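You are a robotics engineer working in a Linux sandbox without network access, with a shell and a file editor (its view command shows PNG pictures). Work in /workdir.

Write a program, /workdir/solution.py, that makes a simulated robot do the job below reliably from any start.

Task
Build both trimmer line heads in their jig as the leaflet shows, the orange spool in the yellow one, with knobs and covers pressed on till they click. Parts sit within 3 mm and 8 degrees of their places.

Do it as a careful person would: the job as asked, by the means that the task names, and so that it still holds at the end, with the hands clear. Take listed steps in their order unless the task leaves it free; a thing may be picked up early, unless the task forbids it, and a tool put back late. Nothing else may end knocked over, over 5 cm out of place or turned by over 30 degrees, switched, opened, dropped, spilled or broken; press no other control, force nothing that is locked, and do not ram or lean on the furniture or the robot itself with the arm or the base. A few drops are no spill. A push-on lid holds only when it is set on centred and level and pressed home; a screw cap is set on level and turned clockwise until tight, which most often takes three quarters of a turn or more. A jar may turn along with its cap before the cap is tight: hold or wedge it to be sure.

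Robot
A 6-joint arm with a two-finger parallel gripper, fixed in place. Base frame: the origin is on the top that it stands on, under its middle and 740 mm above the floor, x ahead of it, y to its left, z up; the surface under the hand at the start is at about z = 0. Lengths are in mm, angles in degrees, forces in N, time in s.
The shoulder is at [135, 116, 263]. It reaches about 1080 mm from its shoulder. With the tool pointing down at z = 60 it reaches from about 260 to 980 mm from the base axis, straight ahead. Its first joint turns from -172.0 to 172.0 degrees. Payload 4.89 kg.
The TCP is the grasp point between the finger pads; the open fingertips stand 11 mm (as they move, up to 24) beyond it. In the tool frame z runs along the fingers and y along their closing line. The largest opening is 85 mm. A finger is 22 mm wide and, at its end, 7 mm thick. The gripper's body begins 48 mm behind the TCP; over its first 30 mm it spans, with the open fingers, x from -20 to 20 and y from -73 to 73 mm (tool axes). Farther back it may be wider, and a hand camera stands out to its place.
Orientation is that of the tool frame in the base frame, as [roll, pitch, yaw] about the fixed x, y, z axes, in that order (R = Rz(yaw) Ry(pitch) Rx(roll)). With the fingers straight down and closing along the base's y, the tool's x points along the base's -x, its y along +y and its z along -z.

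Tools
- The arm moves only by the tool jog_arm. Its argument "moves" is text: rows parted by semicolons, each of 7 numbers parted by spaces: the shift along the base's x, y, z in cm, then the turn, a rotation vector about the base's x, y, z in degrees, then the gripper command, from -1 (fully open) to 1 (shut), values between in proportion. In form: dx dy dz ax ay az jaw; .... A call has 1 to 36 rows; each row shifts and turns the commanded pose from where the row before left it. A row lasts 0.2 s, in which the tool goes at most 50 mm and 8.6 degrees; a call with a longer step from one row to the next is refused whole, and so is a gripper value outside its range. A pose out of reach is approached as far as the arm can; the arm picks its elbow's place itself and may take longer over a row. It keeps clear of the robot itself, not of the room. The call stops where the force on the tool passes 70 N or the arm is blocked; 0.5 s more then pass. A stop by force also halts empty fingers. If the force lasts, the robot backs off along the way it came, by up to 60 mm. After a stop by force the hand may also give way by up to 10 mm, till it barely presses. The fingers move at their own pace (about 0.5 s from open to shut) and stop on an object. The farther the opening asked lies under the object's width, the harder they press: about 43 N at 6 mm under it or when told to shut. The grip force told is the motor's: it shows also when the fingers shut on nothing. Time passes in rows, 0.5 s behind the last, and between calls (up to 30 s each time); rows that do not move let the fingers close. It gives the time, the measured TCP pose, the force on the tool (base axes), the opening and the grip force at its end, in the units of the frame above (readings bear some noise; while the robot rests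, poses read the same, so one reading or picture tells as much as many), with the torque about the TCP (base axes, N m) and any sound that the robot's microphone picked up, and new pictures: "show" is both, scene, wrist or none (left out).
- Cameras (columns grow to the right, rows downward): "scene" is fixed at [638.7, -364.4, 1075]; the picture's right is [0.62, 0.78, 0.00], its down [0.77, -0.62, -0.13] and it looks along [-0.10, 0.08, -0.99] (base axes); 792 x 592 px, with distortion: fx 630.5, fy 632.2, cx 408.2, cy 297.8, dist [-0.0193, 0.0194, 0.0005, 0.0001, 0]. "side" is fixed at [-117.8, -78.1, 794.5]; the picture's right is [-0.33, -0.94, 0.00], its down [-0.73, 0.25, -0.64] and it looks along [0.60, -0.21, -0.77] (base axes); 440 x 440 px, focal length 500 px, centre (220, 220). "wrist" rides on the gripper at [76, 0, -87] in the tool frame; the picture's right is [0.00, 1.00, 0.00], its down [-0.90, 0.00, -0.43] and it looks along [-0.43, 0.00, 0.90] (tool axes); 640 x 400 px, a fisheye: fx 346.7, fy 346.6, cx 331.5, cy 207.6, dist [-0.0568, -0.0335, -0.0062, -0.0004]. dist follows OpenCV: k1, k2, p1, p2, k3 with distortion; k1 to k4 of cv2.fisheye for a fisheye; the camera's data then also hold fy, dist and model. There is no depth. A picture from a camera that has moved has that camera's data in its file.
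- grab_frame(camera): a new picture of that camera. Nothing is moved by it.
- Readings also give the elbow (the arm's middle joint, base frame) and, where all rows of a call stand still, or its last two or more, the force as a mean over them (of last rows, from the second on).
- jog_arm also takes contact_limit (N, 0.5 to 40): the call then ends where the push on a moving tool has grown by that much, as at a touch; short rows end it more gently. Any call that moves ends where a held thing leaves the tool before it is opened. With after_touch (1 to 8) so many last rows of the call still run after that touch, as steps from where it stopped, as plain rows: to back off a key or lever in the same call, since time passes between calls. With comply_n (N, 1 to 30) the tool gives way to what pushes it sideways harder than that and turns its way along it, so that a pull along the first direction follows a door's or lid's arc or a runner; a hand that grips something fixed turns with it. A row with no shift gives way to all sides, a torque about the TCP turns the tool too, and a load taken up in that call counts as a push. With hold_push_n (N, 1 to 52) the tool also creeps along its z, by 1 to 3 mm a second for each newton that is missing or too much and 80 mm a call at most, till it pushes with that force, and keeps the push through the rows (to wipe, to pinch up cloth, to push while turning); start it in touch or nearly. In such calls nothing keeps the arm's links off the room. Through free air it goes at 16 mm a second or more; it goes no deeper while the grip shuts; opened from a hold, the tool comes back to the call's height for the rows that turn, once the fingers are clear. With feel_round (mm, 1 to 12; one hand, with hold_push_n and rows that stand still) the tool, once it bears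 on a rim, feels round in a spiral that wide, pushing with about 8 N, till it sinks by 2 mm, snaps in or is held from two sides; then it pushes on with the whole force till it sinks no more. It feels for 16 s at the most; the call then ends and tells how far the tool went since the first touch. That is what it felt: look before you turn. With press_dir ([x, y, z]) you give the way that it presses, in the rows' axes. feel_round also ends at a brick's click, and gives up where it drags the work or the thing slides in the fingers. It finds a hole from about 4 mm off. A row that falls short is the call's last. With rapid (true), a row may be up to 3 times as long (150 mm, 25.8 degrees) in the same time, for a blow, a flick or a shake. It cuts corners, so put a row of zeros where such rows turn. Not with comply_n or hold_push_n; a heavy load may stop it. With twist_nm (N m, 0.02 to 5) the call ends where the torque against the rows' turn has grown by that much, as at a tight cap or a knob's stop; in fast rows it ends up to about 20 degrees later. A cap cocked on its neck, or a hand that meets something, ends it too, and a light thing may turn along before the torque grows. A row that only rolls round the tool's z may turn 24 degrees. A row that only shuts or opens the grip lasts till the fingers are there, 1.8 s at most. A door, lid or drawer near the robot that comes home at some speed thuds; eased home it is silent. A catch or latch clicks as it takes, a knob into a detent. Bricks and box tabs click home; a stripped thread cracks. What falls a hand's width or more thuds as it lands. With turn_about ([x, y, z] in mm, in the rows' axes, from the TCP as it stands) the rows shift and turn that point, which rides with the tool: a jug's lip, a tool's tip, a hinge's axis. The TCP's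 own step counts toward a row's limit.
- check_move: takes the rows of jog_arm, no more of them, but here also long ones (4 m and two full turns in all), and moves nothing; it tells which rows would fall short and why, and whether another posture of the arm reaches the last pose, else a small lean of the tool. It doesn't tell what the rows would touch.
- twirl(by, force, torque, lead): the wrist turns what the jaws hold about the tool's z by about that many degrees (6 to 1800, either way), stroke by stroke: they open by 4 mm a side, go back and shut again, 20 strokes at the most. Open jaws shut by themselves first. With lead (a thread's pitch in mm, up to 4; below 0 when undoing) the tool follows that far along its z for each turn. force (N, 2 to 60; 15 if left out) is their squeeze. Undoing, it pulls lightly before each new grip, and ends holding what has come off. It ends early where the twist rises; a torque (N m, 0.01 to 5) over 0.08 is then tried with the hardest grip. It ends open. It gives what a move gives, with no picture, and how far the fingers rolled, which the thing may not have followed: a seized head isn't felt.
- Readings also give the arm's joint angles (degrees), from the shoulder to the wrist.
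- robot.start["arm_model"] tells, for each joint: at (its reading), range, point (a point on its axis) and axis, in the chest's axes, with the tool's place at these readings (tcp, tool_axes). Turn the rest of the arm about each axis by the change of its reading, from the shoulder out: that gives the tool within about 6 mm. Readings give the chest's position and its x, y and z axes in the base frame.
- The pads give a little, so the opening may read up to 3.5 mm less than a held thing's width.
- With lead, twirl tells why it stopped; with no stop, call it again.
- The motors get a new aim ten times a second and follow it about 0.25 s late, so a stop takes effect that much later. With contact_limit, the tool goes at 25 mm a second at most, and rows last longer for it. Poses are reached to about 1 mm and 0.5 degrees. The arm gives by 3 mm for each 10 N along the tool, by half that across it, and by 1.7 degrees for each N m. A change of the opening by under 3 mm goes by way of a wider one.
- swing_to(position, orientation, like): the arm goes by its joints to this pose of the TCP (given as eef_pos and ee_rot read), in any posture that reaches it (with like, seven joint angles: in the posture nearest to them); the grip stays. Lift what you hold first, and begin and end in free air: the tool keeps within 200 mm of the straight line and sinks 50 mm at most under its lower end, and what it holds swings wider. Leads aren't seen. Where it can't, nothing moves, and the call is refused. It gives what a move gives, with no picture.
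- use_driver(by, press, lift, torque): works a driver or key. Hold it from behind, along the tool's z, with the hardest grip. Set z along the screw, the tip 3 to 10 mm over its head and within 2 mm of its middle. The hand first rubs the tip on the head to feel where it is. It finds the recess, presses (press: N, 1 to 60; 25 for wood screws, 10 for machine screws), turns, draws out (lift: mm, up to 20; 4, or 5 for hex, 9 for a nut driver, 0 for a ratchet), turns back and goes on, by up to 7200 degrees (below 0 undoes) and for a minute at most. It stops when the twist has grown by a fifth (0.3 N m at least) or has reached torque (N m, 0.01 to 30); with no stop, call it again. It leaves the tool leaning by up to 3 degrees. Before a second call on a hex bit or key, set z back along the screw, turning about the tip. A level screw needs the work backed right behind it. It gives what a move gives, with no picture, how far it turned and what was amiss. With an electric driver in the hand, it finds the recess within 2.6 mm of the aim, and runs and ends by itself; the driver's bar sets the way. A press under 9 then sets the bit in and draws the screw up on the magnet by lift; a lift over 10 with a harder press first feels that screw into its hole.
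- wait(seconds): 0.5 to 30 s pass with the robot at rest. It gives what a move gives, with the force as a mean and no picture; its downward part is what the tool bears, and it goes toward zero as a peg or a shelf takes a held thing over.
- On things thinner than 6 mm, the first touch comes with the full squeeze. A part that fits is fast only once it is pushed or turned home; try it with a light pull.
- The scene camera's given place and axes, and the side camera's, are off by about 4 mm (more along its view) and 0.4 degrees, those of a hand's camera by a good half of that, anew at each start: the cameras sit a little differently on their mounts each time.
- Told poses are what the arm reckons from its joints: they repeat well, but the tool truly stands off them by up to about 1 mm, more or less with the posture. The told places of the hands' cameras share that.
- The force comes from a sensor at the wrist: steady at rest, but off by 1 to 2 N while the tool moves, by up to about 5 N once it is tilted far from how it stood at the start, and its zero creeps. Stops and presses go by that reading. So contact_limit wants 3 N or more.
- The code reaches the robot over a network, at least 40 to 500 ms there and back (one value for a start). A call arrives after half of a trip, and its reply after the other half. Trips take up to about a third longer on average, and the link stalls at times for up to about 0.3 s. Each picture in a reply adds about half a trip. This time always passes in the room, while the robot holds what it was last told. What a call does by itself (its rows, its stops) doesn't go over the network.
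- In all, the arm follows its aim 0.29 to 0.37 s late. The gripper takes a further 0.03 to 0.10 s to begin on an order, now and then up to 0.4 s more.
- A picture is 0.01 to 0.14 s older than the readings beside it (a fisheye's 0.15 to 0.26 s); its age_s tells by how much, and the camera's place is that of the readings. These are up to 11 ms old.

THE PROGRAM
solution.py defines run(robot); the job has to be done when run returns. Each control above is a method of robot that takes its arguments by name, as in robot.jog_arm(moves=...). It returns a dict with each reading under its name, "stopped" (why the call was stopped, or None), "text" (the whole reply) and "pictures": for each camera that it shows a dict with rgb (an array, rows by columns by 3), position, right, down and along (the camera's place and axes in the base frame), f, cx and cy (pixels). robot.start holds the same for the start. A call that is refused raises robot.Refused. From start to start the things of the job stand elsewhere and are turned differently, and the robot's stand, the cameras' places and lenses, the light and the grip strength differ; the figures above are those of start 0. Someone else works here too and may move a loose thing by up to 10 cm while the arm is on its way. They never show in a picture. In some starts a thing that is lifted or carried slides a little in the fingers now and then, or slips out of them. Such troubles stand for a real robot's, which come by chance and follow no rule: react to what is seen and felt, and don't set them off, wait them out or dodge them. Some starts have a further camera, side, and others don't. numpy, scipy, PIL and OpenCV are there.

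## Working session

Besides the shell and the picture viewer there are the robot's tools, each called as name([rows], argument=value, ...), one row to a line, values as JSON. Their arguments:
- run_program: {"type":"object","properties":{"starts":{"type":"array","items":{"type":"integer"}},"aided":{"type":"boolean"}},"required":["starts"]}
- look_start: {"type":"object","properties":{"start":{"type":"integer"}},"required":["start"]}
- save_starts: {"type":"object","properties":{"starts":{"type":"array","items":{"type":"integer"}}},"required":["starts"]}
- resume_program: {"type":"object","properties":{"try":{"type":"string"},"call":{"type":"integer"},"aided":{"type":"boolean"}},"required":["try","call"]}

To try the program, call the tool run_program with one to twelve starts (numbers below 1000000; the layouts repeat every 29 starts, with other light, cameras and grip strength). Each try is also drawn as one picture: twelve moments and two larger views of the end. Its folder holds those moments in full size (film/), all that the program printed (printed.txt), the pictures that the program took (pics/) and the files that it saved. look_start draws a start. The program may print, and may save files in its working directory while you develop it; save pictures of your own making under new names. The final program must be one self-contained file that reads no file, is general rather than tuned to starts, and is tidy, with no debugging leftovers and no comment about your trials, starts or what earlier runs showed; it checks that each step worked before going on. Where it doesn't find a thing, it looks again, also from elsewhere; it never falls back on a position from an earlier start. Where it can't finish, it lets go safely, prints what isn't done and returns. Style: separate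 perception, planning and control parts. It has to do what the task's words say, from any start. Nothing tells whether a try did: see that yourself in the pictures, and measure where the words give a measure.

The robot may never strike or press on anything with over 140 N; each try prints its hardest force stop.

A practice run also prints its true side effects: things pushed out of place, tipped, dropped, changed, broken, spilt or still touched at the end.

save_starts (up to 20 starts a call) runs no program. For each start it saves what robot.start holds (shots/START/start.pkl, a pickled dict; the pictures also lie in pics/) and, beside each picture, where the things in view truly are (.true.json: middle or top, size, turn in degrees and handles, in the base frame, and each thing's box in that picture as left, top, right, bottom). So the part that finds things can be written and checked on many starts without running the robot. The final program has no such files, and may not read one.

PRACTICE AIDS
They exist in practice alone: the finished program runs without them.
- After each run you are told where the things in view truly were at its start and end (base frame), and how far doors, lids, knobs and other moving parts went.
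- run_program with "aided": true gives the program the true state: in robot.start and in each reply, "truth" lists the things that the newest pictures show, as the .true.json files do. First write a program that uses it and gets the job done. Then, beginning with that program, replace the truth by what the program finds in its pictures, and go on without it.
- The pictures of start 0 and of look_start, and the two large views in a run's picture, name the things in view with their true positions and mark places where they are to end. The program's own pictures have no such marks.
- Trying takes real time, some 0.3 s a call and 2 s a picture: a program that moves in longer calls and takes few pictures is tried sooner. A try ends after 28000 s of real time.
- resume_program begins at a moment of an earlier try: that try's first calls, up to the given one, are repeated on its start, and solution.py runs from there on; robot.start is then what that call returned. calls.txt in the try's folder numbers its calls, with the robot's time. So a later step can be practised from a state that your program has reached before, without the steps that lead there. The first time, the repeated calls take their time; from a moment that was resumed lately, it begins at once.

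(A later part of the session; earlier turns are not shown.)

run_program(starts=[176,177,178,179,180,181,182,183,184,185,186,187])

```text
start 176: the program ran to its end; ended at 609 s after 375 calls; force stops 0; side effects: none; picture: runs/048_start176/film.png
truly, at the start (base frame, mm): line eyelet middle [869.0, -376.0, 8.0], turned 93.0 degrees; line eyelet middle [772.0, -319.0, 8.0], turned 115.0 degrees; yellow housing middle [484.0, -176.0, 17.0], turned 84.0 degrees; coil spring middle [877.0, -205.0, 8.0], turned 9.0 degrees; orange line spool middle [766.0, -413.0, 20.0], turned 12.0 degrees; line eyelet middle [321.0, -228.0, 8.0], turned -56.0 degrees; line eyelet middle [366.0, -213.0, 8.0], turned 16.0 degrees; red housing middle [219.0, -145.0, 17.0], turned -87.0 degrees; coil spring middle [320.0, -269.0, 8.0], turned 115.0 degrees; green line spool middle [352.0, -357.0, 20.0], turned -152.0 degrees; bump knob middle [516.0, -423.0, 12.0], turned 114.0 degrees; yellow cover middle [620.0, -443.0, 10.0], turned -174.0 degrees; bump knob middle [367.0, -472.0, 12.0], turned 161.0 degrees; red cover middle [220.0, -457.0, 10.0], turned 170.0 degrees
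truly, at the end (base frame, mm): line eyelet middle [579.0, -300.0, 31.0], turned 180.0 degrees; line eyelet middle [658.0, -300.0, 31.0], turned -180.0 degrees; yellow housing middle [618.0, -300.0, 27.0], turned 0.0 degrees; coil spring middle [482.0, -300.0, 22.0], turned 9.0 degrees; orange line spool middle [619.0, -300.0, 38.0], turned -32.0 degrees; line eyelet middle [443.0, -300.0, 31.0], turned 0.0 degrees; line eyelet middle [522.0, -299.0, 31.0], turned 0.0 degrees; red housing middle [482.0, -299.0, 27.0], turned 0.0 degrees; coil spring middle [618.0, -300.0, 22.0], turned 36.0 degrees; green line spool middle [483.0, -300.0, 38.0], turned 170.0 degrees; bump knob middle [619.0, -300.0, 56.0], turned 174.0 degrees; yellow cover middle [618.0, -300.0, 49.0], turned -91.0 degrees; bump knob middle [483.0, -300.0, 56.0], turned 85.0 degrees; red cover middle [482.0, -299.0, 49.0], turned 167.0 degrees; line head leaflet middle [562.0, -617.0, 133.0], turned -180.0 degrees
Both heads are built.

start 177: the program ran to its end; ended at 631 s after 378 calls; force stops 0; side effects: none; picture: runs/048_start177/film.png
truly, at the start (base frame, mm): line eyelet middle [642.0, -182.0, 8.0], turned 14.0 degrees; line eyelet middle [558.0, -187.0, 8.0], turned -13.0 degrees; yellow housing middle [758.0, -56.0, 17.0], turned -67.0 degrees; coil spring middle [822.0, -321.0, 8.0], turned 6.0 degrees; orange line spool middle [915.0, -240.0, 20.0], turned 31.0 degrees; line eyelet middle [249.0, -191.0, 8.0], turned 39.0 degrees; line eyelet middle [156.0, -338.0, 8.0], turned -166.0 degrees; red housing middle [355.0, -284.0, 17.0], turned -144.0 degrees; coil spring middle [218.0, -301.0, 8.0], turned 2.0 degrees; green line spool middle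 [466.0, -144.0, 20.0], turned 57.0 degrees; bump knob middle [901.0, -472.0, 12.0], turned 39.0 degrees; yellow cover middle [762.0, -418.0, 10.0], turned 24.0 degrees; bump knob middle [262.0, -473.0, 12.0], turned -102.0 degrees; red cover middle [422.0, -438.0, 10.0], turned -156.0 degrees; line head leaflet middle [547.0, -628.0, 133.0], turned -179.0 degrees
truly, at the end (base frame, mm): line eyelet middle [658.0, -300.0, 31.0], turned 0.0 degrees; yellow housing middle [619.0, -300.0, 27.0], turned 0.0 degrees; coil spring middle [619.0, -301.0, 22.0], turned -38.0 degrees; orange line spool middle [619.0, -301.0, 38.0], turned 15.0 degrees; line eyelet middle [521.0, -299.0, 31.0], turned 0.0 degrees; line eyelet middle [443.0, -299.0, 31.0], turned 0.0 degrees; red housing middle [482.0, -299.0, 27.0], turned -180.0 degrees; coil spring middle [482.0, -299.0, 22.0], turned 1.0 degrees; bump knob middle [619.0, -301.0, 56.0], turned -80.0 degrees; yellow cover middle [619.0, -300.0, 49.0], turned -25.0 degrees; bump knob middle [482.0, -300.0, 56.0], turned -147.0 degrees; red cover middle [482.0, -299.0, 49.0], turned 159.0 degrees; line head leaflet middle [547.0, -628.0, 133.0], turned -179.0 degrees
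Both heads are built.

start 178: the program ran to its end; ended at 662 s after 407 calls; force stops 0; side effects: none; picture: runs/048_start178/film.png
truly, at the start (base frame, mm): line eyelet middle [125.0, -586.0, 8.0], turned 167.0 degrees; line eyelet middle [31.0, -475.0, 8.0], turned 172.0 degrees; yellow housing middle [324.0, -181.0, 17.0], turned -81.0 degrees; coil spring middle [356.0, -487.0, 8.0], turned 91.0 degrees; orange line spool middle [127.0, -240.0, 20.0], turned 17.0 degrees; line eyelet middle [233.0, -683.0, 8.0], turned -9.0 degrees; line eyelet middle [255.0, -736.0, 8.0], turned -10.0 degrees; red housing middle [427.0, -832.0, 17.0], turned 67.0 degrees; coil spring middle [172.0, -685.0, 8.0], turned -107.0 degrees; green line spool middle [136.0, -791.0, 20.0], turned 135.0 degrees; bump knob middle [455.0, -217.0, 12.0], turned 144.0 degrees; yellow cover middle [352.0, -319.0, 10.0], turned 60.0 degrees; bump knob middle [388.0, -710.0, 12.0], turned -64.0 degrees; red cover middle [391.0, -585.0, 10.0], turned -81.0 degrees
truly, at the end (base frame, mm): line eyelet middle [251.0, -393.0, 31.0], turned 89.0 degrees; line eyelet middle [250.0, -471.0, 31.0], turned 90.0 degrees; yellow housing middle [250.0, -431.0, 27.0], turned -90.0 degrees; coil spring middle [250.0, -431.0, 22.0], turned -180.0 degrees; orange line spool middle [250.0, -431.0, 38.0], turned 31.0 degrees; line eyelet middle [250.0, -607.0, 31.0], turned -90.0 degrees; line eyelet middle [250.0, -528.0, 31.0], turned -90.0 degrees; red housing middle [250.0, -568.0, 27.0], turned 90.0 degrees; coil spring middle [250.0, -568.0, 22.0], turned -62.0 degrees; green line spool middle [250.0, -568.0, 38.0], turned -135.0 degrees; bump knob middle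 [250.0, -431.0, 56.0], turned 148.0 degrees; yellow cover middle [250.0, -431.0, 49.0], turned -74.0 degrees; bump knob middle [250.0, -568.0, 56.0], turned 9.0 degrees; red cover middle [250.0, -568.0, 49.0], turned -34.0 degrees; line head leaflet middle [566.0, -513.0, 133.0], turned -88.0 degrees
Trying again with the red housing of the red head: the red housing has slipped out.
Both heads are built.

start 179: the program ran to its end; ended at 668 s after 394 calls; force stops 0; side effects: none; picture: runs/048_start179/film.png
truly, at the start (base frame, mm): line eyelet middle [760.0, -120.0, 8.0], turned -53.0 degrees; line eyelet middle [656.0, -66.0, 8.0], turned -86.0 degrees; yellow housing middle [754.0, -211.0, 17.0], turned 14.0 degrees; coil spring middle [907.0, -136.0, 8.0], turned -33.0 degrees; orange line spool middle [559.0, 28.0, 20.0], turned 16.0 degrees; line eyelet middle [337.0, -324.0, 8.0], turned -71.0 degrees; line eyelet middle [276.0, -261.0, 8.0], turned 165.0 degrees; red housing middle [202.0, -74.0, 17.0], turned -136.0 degrees; coil spring middle [450.0, -326.0, 8.0], turned 69.0 degrees; green line spool middle [458.0, -86.0, 20.0], turned 55.0 degrees; bump knob middle [825.0, -376.0, 12.0], turned -71.0 degrees; yellow cover middle [600.0, -318.0, 10.0], turned 36.0 degrees; bump knob middle [214.0, -242.0, 12.0], turned 117.0 degrees; red cover middle [137.0, -360.0, 10.0], turned 111.0 degrees
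truly, at the end (base frame, mm): line eyelet middle [393.0, -200.0, 31.0], turned 1.0 degrees; line eyelet middle [472.0, -199.0, 31.0], turned 0.0 degrees; yellow housing middle [568.0, -200.0, 27.0], turned 0.0 degrees; coil spring middle [433.0, -200.0, 22.0], turned -34.0 degrees; orange line spool middle [569.0, -200.0, 38.0], turned -25.0 degrees; line eyelet middle [608.0, -200.0, 31.0], turned 0.0 degrees; line eyelet middle [530.0, -199.0, 31.0], turned 180.0 degrees; red housing middle [432.0, -200.0, 27.0], turned -180.0 degrees; coil spring middle [568.0, -200.0, 22.0], turned 158.0 degrees; green line spool middle [432.0, -200.0, 38.0], turned 137.0 degrees; bump knob middle [432.0, -200.0, 56.0], turned -69.0 degrees; yellow cover middle [568.0, -200.0, 49.0], turned 121.0 degrees; bump knob middle [569.0, -200.0, 56.0], turned 100.0 degrees; red cover middle [432.0, -200.0, 49.0], turned 35.0 degrees; line head leaflet middle [476.0, -509.0, 133.0], turned -176.0 degrees
Trying again with the eyelet of the yellow head: the eyelet does not sit in the fingers as it did.
Trying again with the green spool of the red head: the green spool is not where it was seen.
Both heads are built.

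start 180: the program ran to its end; ended at 592 s after 371 calls; force stops 0; side effects: none; picture: runs/048_start180/film.png
truly, at the start (base frame, mm): line eyelet middle [802.0, -472.0, 8.0], turned -143.0 degrees; line eyelet middle [655.0, -285.0, 8.0], turned -87.0 degrees; yellow housing middle [540.0, -144.0, 17.0], turned -106.0 degrees; coil spring middle [656.0, -391.0, 8.0], turned -24.0 degrees; orange line spool middle [726.0, -342.0, 20.0], turned -34.0 degrees; line eyelet middle [181.0, -518.0, 8.0], turned 30.0 degrees; line eyelet middle [166.0, -428.0, 8.0], turned -114.0 degrees; red housing middle [126.0, -300.0, 17.0], turned 19.0 degrees; coil spring middle [274.0, -306.0, 8.0], turned -140.0 degrees; green line spool middle [368.0, -79.0, 20.0], turned 21.0 degrees; bump knob middle [707.0, -485.0, 12.0], turned 81.0 degrees; yellow cover middle [486.0, -423.0, 10.0], turned 26.0 degrees; bump knob middle [252.0, -426.0, 12.0], turned 96.0 degrees; red cover middle [347.0, -449.0, 10.0], turned -179.0 degrees; line head leaflet middle [450.0, -604.0, 133.0], turned -180.0 degrees
truly, at the end (base frame, mm): line eyelet middle [343.0, -300.0, 31.0], turned 180.0 degrees; line eyelet middle [557.0, -300.0, 31.0], turned 0.0 degrees; yellow housing middle [518.0, -300.0, 27.0], turned -180.0 degrees; coil spring middle [518.0, -300.0, 22.0], turned -69.0 degrees; orange line spool middle [517.0, -300.0, 38.0], turned -76.0 degrees; line eyelet middle [422.0, -300.0, 31.0], turned 0.0 degrees; line eyelet middle [478.0, -300.0, 31.0], turned -180.0 degrees; red housing middle [382.0, -300.0, 27.0], turned 0.0 degrees; coil spring middle [381.0, -300.0, 22.0], turned -165.0 degrees; green line spool middle [382.0, -301.0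, 38.0], turned -43.0 degrees; bump knob middle [517.0, -300.0, 56.0], turned 67.0 degrees; yellow cover middle [518.0, -300.0, 49.0], turned 108.0 degrees; bump knob middle [382.0, -301.0, 56.0], turned 127.0 degrees; red cover middle [382.0, -300.0, 49.0], turned -121.0 degrees; line head leaflet middle [450.0, -604.0, 133.0], turned -180.0 degrees
Trying again with the spring of the red head: the spring has moved.
Trying again with the spring of the red head: the spring is not where it was seen.
Both heads are built.

start 181: the program ran to its end; ended at 641 s after 368 calls; force stops 0; side effects: none; picture: runs/048_start181/film.png
truly, at the start (base frame, mm): line eyelet middle [346.0, -288.0, 8.0], turned 80.0 degrees; line eyelet middle [260.0, -331.0, 8.0], turned 121.0 degrees; yellow housing middle [56.0, -470.0, 17.0], turned 63.0 degrees; coil spring middle [316.0, -347.0, 8.0], turned -1.0 degrees; orange line spool middle [23.0, -327.0, 20.0], turned 37.0 degrees; line eyelet middle [55.0, -595.0, 8.0], turned 76.0 degrees; line eyelet middle [286.0, -809.0, 8.0], turned 178.0 degrees; red housing middle [165.0, -914.0, 17.0], turned -103.0 degrees; coil spring middle [414.0, -740.0, 8.0], turned -125.0 degrees; green line spool middle [287.0, -748.0, 20.0], turned 180.0 degrees; bump knob middle [194.0, -298.0, 12.0], turned 111.0 degrees; yellow cover middle [368.0, -435.0, 10.0], turned -10.0 degrees; bump knob middle [179.0, -764.0, 12.0], turned -62.0 degrees; red cover middle [378.0, -631.0, 10.0], turned 70.0 degrees; line head leaflet middle [568.0, -496.0, 133.0], turned -92.0 degrees
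truly, at the end (base frame, mm): line eyelet middle [250.0, -472.0, 31.0], turned 90.0 degrees; line eyelet middle [250.0, -393.0, 31.0], turned 90.0 degrees; yellow housing middle [250.0, -433.0, 27.0], turned 90.0 degrees; coil spring middle [250.0, -432.0, 22.0], turned 14.0 degrees; orange line spool middle [250.0, -432.0, 38.0], turned 47.0 degrees; line eyelet middle [249.0, -528.0, 31.0], turned 91.0 degrees; line eyelet middle [251.0, -607.0, 31.0], turned 91.0 degrees; red housing middle [250.0, -568.0, 27.0], turned -90.0 degrees; coil spring middle [250.0, -567.0, 22.0], turned 175.0 degrees; green line spool middle [250.0, -568.0, 38.0], turned 45.0 degrees; bump knob middle [250.0, -432.0, 56.0], turned 18.0 degrees; yellow cover middle [250.0, -433.0, 49.0], turned -102.0 degrees; bump knob middle [250.0, -568.0, 56.0], turned 163.0 degrees; red cover middle [250.0, -568.0, 49.0], turned 159.0 degrees; line head leaflet middle [568.0, -496.0, 133.0], turned -92.0 degrees
Both heads are built.

start 182: the program ran to its end; ended at 707 s after 461 calls; force stops 0; side effects: none; picture: runs/048_start182/film.png
truly, at the start (base frame, mm): line eyelet middle [623.0, 22.0, 8.0], turned -106.0 degrees; line eyelet middle [682.0, -379.0, 8.0], turned 102.0 degrees; yellow housing middle [751.0, -219.0, 17.0], turned -88.0 degrees; coil spring middle [804.0, -326.0, 8.0], turned -53.0 degrees; orange line spool middle [886.0, -177.0, 20.0], turned -177.0 degrees; line eyelet middle [179.0, -269.0, 8.0], turned 101.0 degrees; line eyelet middle [194.0, -421.0, 8.0], turned -17.0 degrees; red housing middle [299.0, -119.0, 17.0], turned 8.0 degrees; coil spring middle [177.0, -333.0, 8.0], turned 141.0 degrees; green line spool middle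 [324.0, -389.0, 20.0], turned 60.0 degrees; bump knob middle [682.0, -303.0, 12.0], turned -43.0 degrees; yellow cover middle [584.0, -97.0, 10.0], turned -166.0 degrees; bump knob middle [313.0, -294.0, 12.0], turned 79.0 degrees; red cover middle [487.0, -383.0, 10.0], turned 150.0 degrees
truly, at the end (base frame, mm): line eyelet middle [472.0, -250.0, 31.0], turned 180.0 degrees; line eyelet middle [608.0, -250.0, 31.0], turned -180.0 degrees; yellow housing middle [568.0, -250.0, 27.0], turned 0.0 degrees; coil spring middle [569.0, -251.0, 22.0], turned -98.0 degrees; orange line spool middle [569.0, -250.0, 38.0], turned 152.0 degrees; line eyelet middle [529.0, -251.0, 31.0], turned 180.0 degrees; line eyelet middle [393.0, -249.0, 31.0], turned 0.0 degrees; red housing middle [432.0, -250.0, 27.0], turned 0.0 degrees; coil spring middle [432.0, -249.0, 22.0], turned 95.0 degrees; green line spool middle [432.0, -250.0, 38.0], turned 15.0 degrees; bump knob middle [569.0, -250.0, 56.0], turned -26.0 degrees; yellow cover middle [568.0, -250.0, 49.0], turned 146.0 degrees; bump knob middle [432.0, -250.0, 56.0], turned 65.0 degrees; red cover middle [432.0, -250.0, 49.0], turned 103.0 degrees; line head leaflet middle [543.0, -561.0, 133.0], turned -179.0 degrees
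Trying again with the red housing of the red head: the red housing does not sit in the fingers as it did.
Trying again with the orange spool of the yellow head: the orange spool has slipped out.
Both heads are built.

start 183: the program ran to its end; ended at 692 s after 397 calls; force stops 0; side effects: none; picture: runs/048_start183/film.png
truly, at the start (base frame, mm): line eyelet middle [160.0, -352.0, 8.0], turned -37.0 degrees; line eyelet middle [202.0, -377.0, 8.0], turned -172.0 degrees; yellow housing middle [351.0, -48.0, 17.0], turned 66.0 degrees; coil spring middle [461.0, -127.0, 8.0], turned 132.0 degrees; orange line spool middle [445.0, -479.0, 20.0], turned 98.0 degrees; line eyelet middle [369.0, -643.0, 8.0], turned -127.0 degrees; line eyelet middle [428.0, -567.0, 8.0], turned -125.0 degrees; red housing middle [272.0, -683.0, 17.0], turned -67.0 degrees; coil spring middle [181.0, -594.0, 8.0], turned -10.0 degrees; green line spool middle [82.0, -691.0, 20.0], turned -29.0 degrees; bump knob middle [210.0, -178.0, 12.0], turned 145.0 degrees; yellow cover middle [455.0, -339.0, 10.0], turned -82.0 degrees; bump knob middle [482.0, -616.0, 12.0], turned 15.0 degrees; red cover middle [529.0, -771.0, 10.0], turned 138.0 degrees
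truly, at the end (base frame, mm): line eyelet middle [300.0, -422.0, 31.0], turned -90.0 degrees; line eyelet middle [300.0, -344.0, 31.0], turned -90.0 degrees; yellow housing middle [300.0, -383.0, 27.0], turned 90.0 degrees; coil spring middle [300.0, -382.0, 22.0], turned 132.0 degrees; orange line spool middle [300.0, -383.0, 38.0], turned -173.0 degrees; line eyelet middle [299.0, -558.0, 31.0], turned -90.0 degrees; line eyelet middle [300.0, -479.0, 31.0], turned -90.0 degrees; red housing middle [300.0, -518.0, 27.0], turned -90.0 degrees; coil spring middle [300.0, -518.0, 22.0], turned -100.0 degrees; green line spool middle [300.0, -519.0, 38.0], turned -157.0 degrees; bump knob middle [300.0, -383.0, 56.0], turned 101.0 degrees; yellow cover middle [300.0, -383.0, 49.0], turned -8.0 degrees; bump knob middle [300.0, -519.0, 56.0], turned 132.0 degrees; red cover middle [300.0, -518.0, 49.0], turned -133.0 degrees; line head leaflet middle [624.0, -400.0, 133.0], turned -92.0 degrees
Both heads are built.

start 184: the program ran to its end; ended at 577 s after 367 calls; force stops 0; side effects: none; picture: runs/048_start184/film.png
truly, at the start (base frame, mm): line eyelet middle [420.0, 103.0, 8.0], turned -7.0 degrees; line eyelet middle [604.0, 135.0, 8.0], turned 149.0 degrees; yellow housing middle [457.0, -366.0, 17.0], turned -140.0 degrees; coil spring middle [472.0, 84.0, 8.0], turned 168.0 degrees; orange line spool middle [378.0, 50.0, 20.0], turned -28.0 degrees; line eyelet middle [360.0, -244.0, 8.0], turned 90.0 degrees; line eyelet middle [697.0, -256.0, 8.0], turned -111.0 degrees; red housing middle [660.0, -346.0, 17.0], turned -44.0 degrees; coil spring middle [791.0, -297.0, 8.0], turned 0.0 degrees; green line spool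 middle [524.0, -524.0, 20.0], turned -165.0 degrees; bump knob middle [282.0, -112.0, 12.0], turned -79.0 degrees; yellow cover middle [587.0, -14.0, 10.0], turned -45.0 degrees; bump knob middle [818.0, -338.0, 12.0], turned 129.0 degrees; red cover middle [663.0, -132.0, 10.0], turned 101.0 degrees
truly, at the end (base frame, mm): line eyelet middle [550.0, -198.0, 31.0], turned -44.0 degrees; line eyelet middle [607.0, -252.0, 31.0], turned 136.0 degrees; yellow housing middle [483.0, -129.0, 27.0], turned 135.0 degrees; coil spring middle [482.0, -129.0, 22.0], turned 123.0 degrees; orange line spool middle [483.0, -130.0, 38.0], turned -123.0 degrees; line eyelet middle [456.0, -101.0, 31.0], turned 135.0 degrees; line eyelet middle [510.0, -158.0, 31.0], turned -45.0 degrees; red housing middle [578.0, -225.0, 27.0], turned -44.0 degrees; coil spring middle [578.0, -224.0, 22.0], turned 16.0 degrees; green line spool middle [579.0, -225.0, 38.0], turned -120.0 degrees; bump knob middle [483.0, -130.0, 56.0], turned -109.0 degrees; yellow cover middle [483.0, -129.0, 49.0], turned -90.0 degrees; bump knob middle [579.0, -225.0, 56.0], turned 40.0 degrees; red cover middle [578.0, -225.0, 49.0], turned 9.0 degrees; line head leaflet middle [821.0, -14.0, 133.0], turned -47.0 degrees
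Both heads are built.

start 185: the program ran to its end; ended at 747 s after 462 calls; force stops 0; side effects: none; picture: runs/048_start185/film.png
truly, at the start (base frame, mm): line eyelet middle [320.0, -143.0, 8.0], turned 33.0 degrees; line eyelet middle [170.0, -384.0, 8.0], turned -157.0 degrees; yellow housing middle [253.0, -248.0, 17.0], turned -85.0 degrees; coil spring middle [339.0, -234.0, 8.0], turned 14.0 degrees; orange line spool middle [241.0, -108.0, 20.0], turned -114.0 degrees; line eyelet middle [275.0, -794.0, 8.0], turned 29.0 degrees; line eyelet middle [264.0, -629.0, 8.0], turned -22.0 degrees; red housing middle [133.0, -557.0, 17.0], turned 87.0 degrees; coil spring middle [312.0, -704.0, 8.0], turned 113.0 degrees; green line spool middle [403.0, -861.0, 20.0], turned -30.0 degrees; bump knob middle [435.0, -273.0, 12.0], turned -75.0 degrees; yellow cover middle [440.0, -150.0, 10.0], turned 83.0 degrees; bump knob middle [168.0, -718.0, 12.0], turned 8.0 degrees; red cover middle [451.0, -545.0, 10.0], turned -90.0 degrees
truly, at the end (base frame, mm): line eyelet middle [300.0, -480.0, 31.0], turned 90.0 degrees; line eyelet middle [300.0, -342.0, 31.0], turned -89.0 degrees; yellow housing middle [300.0, -382.0, 27.0], turned -90.0 degrees; coil spring middle [300.0, -381.0, 22.0], turned 24.0 degrees; orange line spool middle [300.0, -382.0, 38.0], turned -95.0 degrees; line eyelet middle [300.0, -558.0, 31.0], turned 90.0 degrees; line eyelet middle [300.0, -421.0, 31.0], turned -89.0 degrees; red housing middle [300.0, -519.0, 27.0], turned 90.0 degrees; coil spring middle [300.0, -519.0, 22.0], turned -21.0 degrees; green line spool middle [300.0, -519.0, 38.0], turned 74.0 degrees; bump knob middle [300.0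, -382.0, 56.0], turned -30.0 degrees; yellow cover middle [300.0, -382.0, 49.0], turned 171.0 degrees; bump knob middle [300.0, -519.0, 56.0], turned -126.0 degrees; red cover middle [300.0, -519.0, 49.0], turned -156.0 degrees; line head leaflet middle [607.0, -490.0, 133.0], turned -89.0 degrees
Trying again with the eyelet of the yellow head: the eyelet does not sit in the fingers as it did.
Trying again with the eyelet of the yellow head: the eyelet does not sit in the fingers as it did.
Trying again with the spring of the yellow head: the spring has slipped out.
Both heads are built.

start 186: the program ran to its end; ended at 649 s after 406 calls; force stops 0; side effects: none; picture: runs/048_start186/film.png
truly, at the start (base frame, mm): line eyelet middle [329.0, -247.0, 8.0], turned 100.0 degrees; line eyelet middle [399.0, -124.0, 8.0], turned 17.0 degrees; yellow housing middle [98.0, -464.0, 17.0], turned -59.0 degrees; coil spring middle [473.0, -176.0, 8.0], turned 57.0 degrees; orange line spool middle [225.0, -47.0, 20.0], turned 159.0 degrees; line eyelet middle [315.0, -802.0, 8.0], turned 51.0 degrees; line eyelet middle [447.0, -669.0, 8.0], turned 36.0 degrees; red housing middle [153.0, -651.0, 17.0], turned 2.0 degrees; coil spring middle [456.0, -732.0, 8.0], turned -68.0 degrees; green line spool middle [369.0, -687.0, 20.0], turned 57.0 degrees; bump knob middle [240.0, -176.0, 12.0], turned -122.0 degrees; yellow cover middle [447.0, -288.0, 10.0], turned -82.0 degrees; bump knob middle [255.0, -850.0, 12.0], turned -154.0 degrees; red cover middle [537.0, -788.0, 10.0], turned -10.0 degrees; line head leaflet middle [632.0, -424.0, 133.0], turned -90.0 degrees
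truly, at the end (base frame, mm): line eyelet middle [300.0, -343.0, 31.0], turned 90.0 degrees; line eyelet middle [300.0, -557.0, 31.0], turned 91.0 degrees; yellow housing middle [300.0, -383.0, 27.0], turned -90.0 degrees; coil spring middle [300.0, -518.0, 22.0], turned 57.0 degrees; orange line spool middle [300.0, -383.0, 38.0], turned 83.0 degrees; line eyelet middle [300.0, -422.0, 31.0], turned 90.0 degrees; line eyelet middle [299.0, -479.0, 31.0], turned 90.0 degrees; red housing middle [300.0, -518.0, 27.0], turned 90.0 degrees; coil spring middle [300.0, -382.0, 22.0], turned -84.0 degrees; green line spool middle [300.0, -519.0, 38.0], turned -33.0 degrees; bump knob middle [300.0, -383.0, 56.0], turned -137.0 degrees; yellow cover middle [300.0, -383.0, 49.0], turned 7.0 degrees; bump knob middle [300.0, -519.0, 56.0], turned -83.0 degrees; red cover middle [300.0, -518.0, 49.0], turned -130.0 degrees; line head leaflet middle [632.0, -424.0, 133.0], turned -90.0 degrees
Both heads are built.

start 187: the program ran to its end; ended at 857 s after 450 calls; force stops 0; side effects: none; picture: runs/048_start187/film.png
truly, at the start (base frame, mm): line eyelet middle [757.0, -231.0, 8.0], turned 15.0 degrees; line eyelet middle [538.0, -134.0, 8.0], turned -7.0 degrees; yellow housing middle [726.0, -134.0, 17.0], turned -154.0 degrees; coil spring middle [762.0, -325.0, 8.0], turned -33.0 degrees; orange line spool middle [888.0, -391.0, 20.0], turned 159.0 degrees; line eyelet middle [309.0, -282.0, 8.0], turned 113.0 degrees; line eyelet middle [228.0, -254.0, 8.0], turned -29.0 degrees; red housing middle [432.0, -90.0, 17.0], turned 149.0 degrees; coil spring middle [320.0, -131.0, 8.0], turned -165.0 degrees; green line spool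 middle [297.0, -376.0, 20.0], turned -158.0 degrees; bump knob middle [849.0, -170.0, 12.0], turned 162.0 degrees; yellow cover middle [693.0, -430.0, 10.0], turned -83.0 degrees; bump knob middle [284.0, -556.0, 12.0], turned 32.0 degrees; red cover middle [441.0, -418.0, 10.0], turned 135.0 degrees
truly, at the end (base frame, mm): line eyelet middle [658.0, -300.0, 31.0], turned 0.0 degrees; line eyelet middle [579.0, -300.0, 31.0], turned 0.0 degrees; yellow housing middle [618.0, -300.0, 27.0], turned -180.0 degrees; coil spring middle [619.0, -300.0, 22.0], turned -122.0 degrees; orange line spool middle [619.0, -301.0, 38.0], turned 162.0 degrees; line eyelet middle [522.0, -300.0, 31.0], turned -180.0 degrees; line eyelet middle [442.0, -300.0, 31.0], turned 0.0 degrees; red housing middle [482.0, -300.0, 27.0], turned -180.0 degrees; coil spring middle [482.0, -300.0, 22.0], turned 118.0 degrees; green line spool middle [482.0, -300.0, 38.0], turned 161.0 degrees; bump knob middle [619.0, -301.0, 56.0], turned 153.0 degrees; yellow cover middle [618.0, -300.0, 49.0], turned 8.0 degrees; bump knob middle [482.0, -300.0, 56.0], turned -14.0 degrees; red cover middle [482.0, -300.0, 49.0], turned 45.0 degrees; line head leaflet middle [592.0, -618.0, 133.0], turned 177.0 degrees
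Trying again with the eyelet of the yellow head: the eyelet does not sit in the fingers as it did.
Trying again with the eyelet of the yellow head: the eyelet does not sit in the fingers as it did.
Trying again with the spring of the yellow head: the spring does not sit in the fingers as it did.
Trying again with the knob of the yellow head: the knob has slipped out.
Both heads are built.
```

```bash
cd /workdir; ls runs/048_start177 runs/048_start177/film; ls runs/048_start177/pics | grep wrist.png | wc -l; ls runs/048_start177/pics | tail -8; cat dev/sheet.py
```

```text
runs/048_start177:
calls.txt
film
film.png
pics
printed.txt
solution.py

runs/048_start177/film:
00_0s.png
01_32s.png
02_65s.png
03_102s.png
04_130s.png
05_162s.png
06_201s.png
07_249s.png
08_318s.png
09_435s.png
10_518s.png
11_631s.png
102
410_wrist.json
410_wrist.png
413_wrist.json
413_wrist.png
420_wrist.json
420_wrist.png
423_wrist.json
423_wrist.png
import sys, cv2, numpy as np, glob
run=sys.argv[1]; lo,hi=int(sys.argv[2]),int(sys.argv[3]); cols=int(sys.argv[4]) if len(sys.argv)>4 else 4
fs=[f for f in sorted(glob.glob(f'/workdir/runs/{run}/pics/*_wrist.png')) if lo<=int(f.split('/')[-1][:3])<=hi]
ims=[]
for f in fs:
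    im=cv2.resize(cv2.imread(f),(360,225)); cv2.putText(im,f.split('/')[-1][:3],(5,20),0,0.7,(255,255,255),2); ims.append(im)
while len(ims)%cols: ims.append(ims[0]*0)
cv2.imwrite('/workdir/v/a.png',np.vstack([np.hstack(ims[i:i+cols]) for i in range(0,len(ims),cols)]))
```

View /workdir/runs/048_start177/film.png

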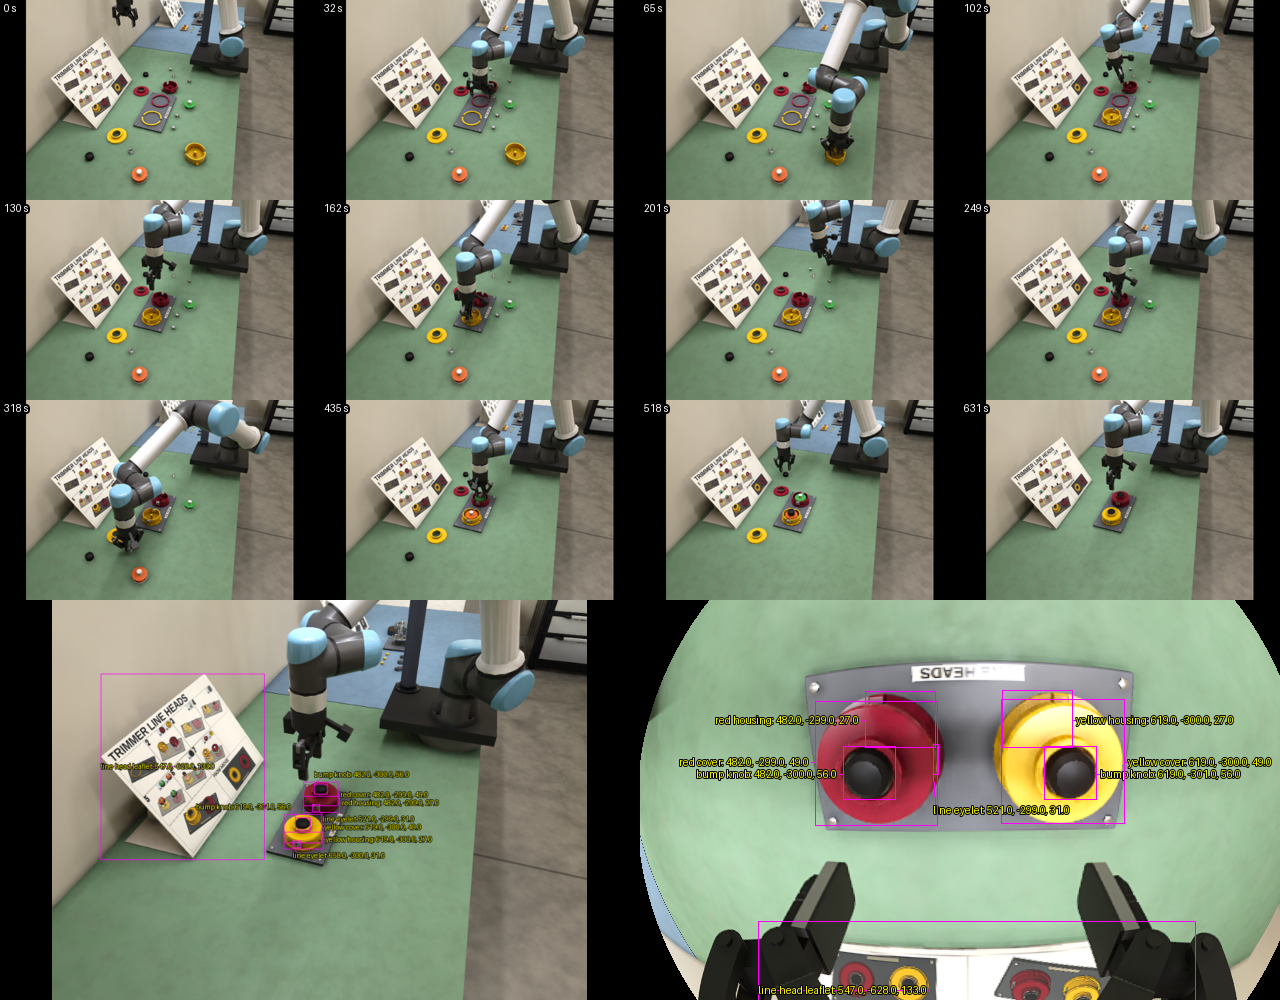

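```bash
cd /workdir; python3 dev/sheet.py 048_start177 335 400 4
```

```text
(no output)
```

View /workdir/v/a.png

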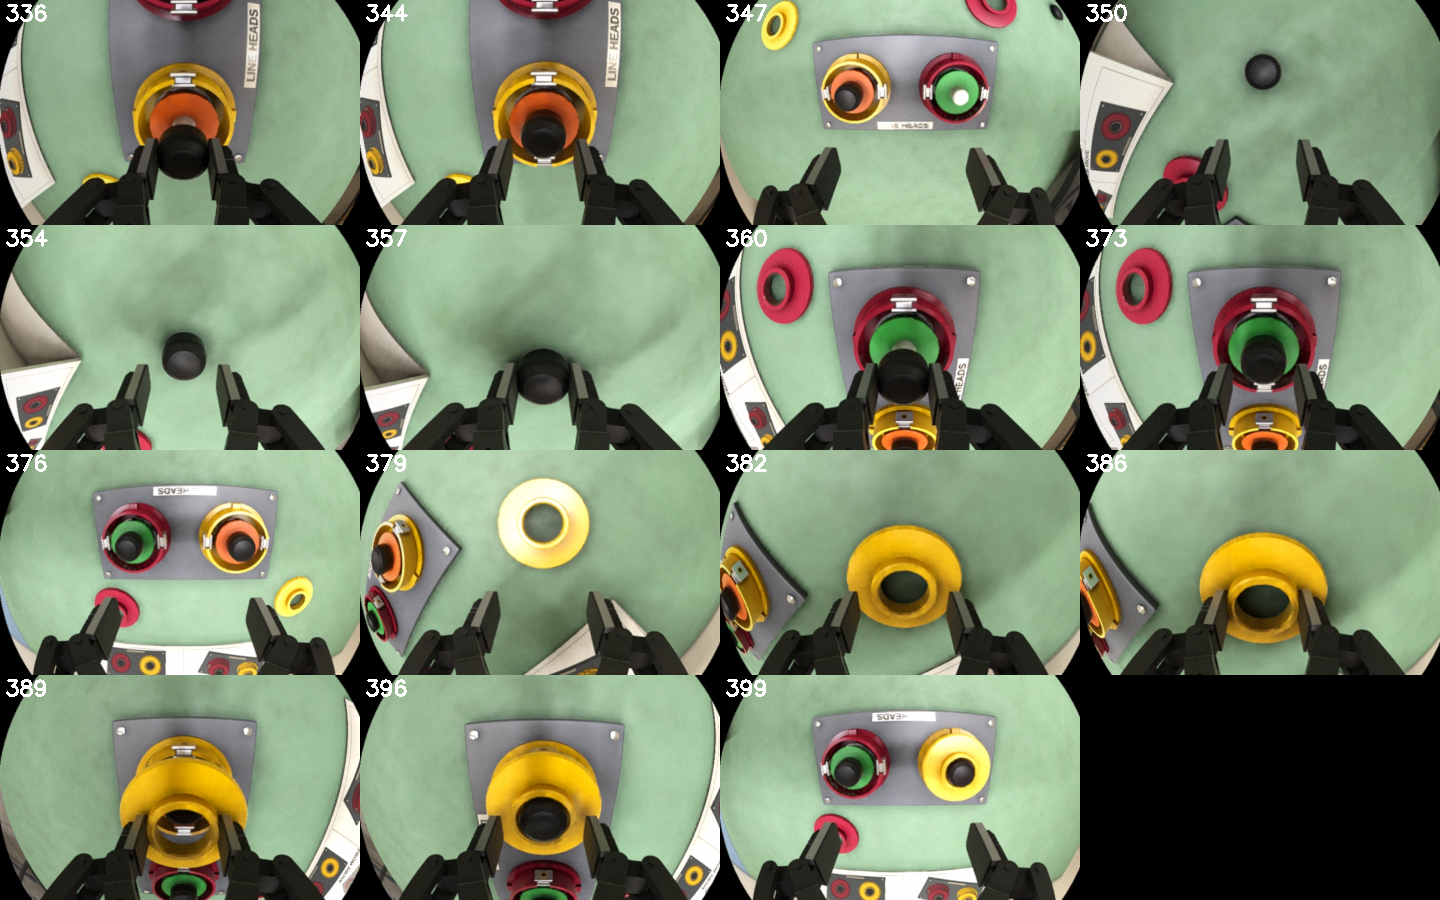

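```bash
cd /workdir; cmp solution.py runs/048_start187/solution.py && echo same; grep -nE '^import|^from' solution.py; grep -niE 'trial|earlier|debug|todo|start [0-9]|runs?/|practice|print\(' solution.py; sed -n 1,30p solution.py; grep -nE '^# ?[=-]{3,}|^# [A-Z]+' solution.py | head -30; for d in runs/048_*; do grep -H "slipped" $d/printed.txt; done
```

```text
same
7:import contextlib
8:import copy
9:import functools
10:import heapq
11:import itertools
12:import re
13:from dataclasses import dataclass, field
15:import cv2
16:import numpy as np
17:from scipy.spatial.transform import Rotation
807:        trials = []
811:            trials.append((scores.max(), shifted(frame, wide[scores.argmax()] @ axes)))
812:        for _, frame in sorted(trials, key=lambda trial: -trial[0])[:10]:
825:    Given an earlier view from the same place, they are the things that have come since, on the jig too.
1835:                print(f"Trying again with the {step}: {trouble}.")
1867:        print(f"Stopped: {trouble}.")
1870:    print(f"Not done: {'; '.join(map(str, steps))}." if steps else "Both heads are built.")
"""Builds two trimmer line heads in their jig, in the order of the leaflet.

The file has five parts: geometry, perception (pictures to poses), planning (poses to
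clear grasps and paths), control (paths to robot calls) and the job itself.
Lengths are in mm, angles in degrees, forces in N; a pose is a 4 x 4 matrix.
"""
import contextlib
import copy
import functools
import heapq
import itertools
import re
from dataclasses import dataclass, field

import cv2
import numpy as np
from scipy.spatial.transform import Rotation


class Trouble(Exception):
    """A try did not work out; the text tells what was seen or felt."""


class Impasse(Exception):
    """The job cannot go on."""


# ======================================================================================
# Geometry
# ======================================================================================
28:# ======================================================================================
29:# Geometry
30:# ======================================================================================
108:# ---- The parts: each has its origin under the middle of its foot. ----------------------
232:# The same parts with all their edges, for when they may lie in any way.
313:# The leaflet leans back from its lower edge, which is its frame's x axis; y points behind it, along its flat foot.
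315:# The plate that the robot stands on, as its two corners, and the camera post on that plate.
320:# ======================================================================================
321:# Perception
322:# ======================================================================================
454:# ---- Fitting shapes to pictures --------------------------------------------------------
615:# ---- Finding things --------------------------------------------------------------------
871:# ======================================================================================
872:# Planning
873:# ======================================================================================
1084:# ---- Grasps ----------------------------------------------------------------------------
1194:# ---- Viewpoints ------------------------------------------------------------------------
1269:# ======================================================================================
1270:# Control
1271:# ======================================================================================
1402:# ======================================================================================
1403:# The job
1404:# ======================================================================================
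runs/048_start178/printed.txt:Trying again with the red housing of the red head: the red housing has slipped out.
runs/048_start182/printed.txt:Trying again with the orange spool of the yellow head: the orange spool has slipped out.
runs/048_start185/printed.txt:Trying again with the spring of the yellow head: the spring has slipped out.
runs/048_start187/printed.txt:Trying again with the knob of the yellow head: the knob has slipped out.
```

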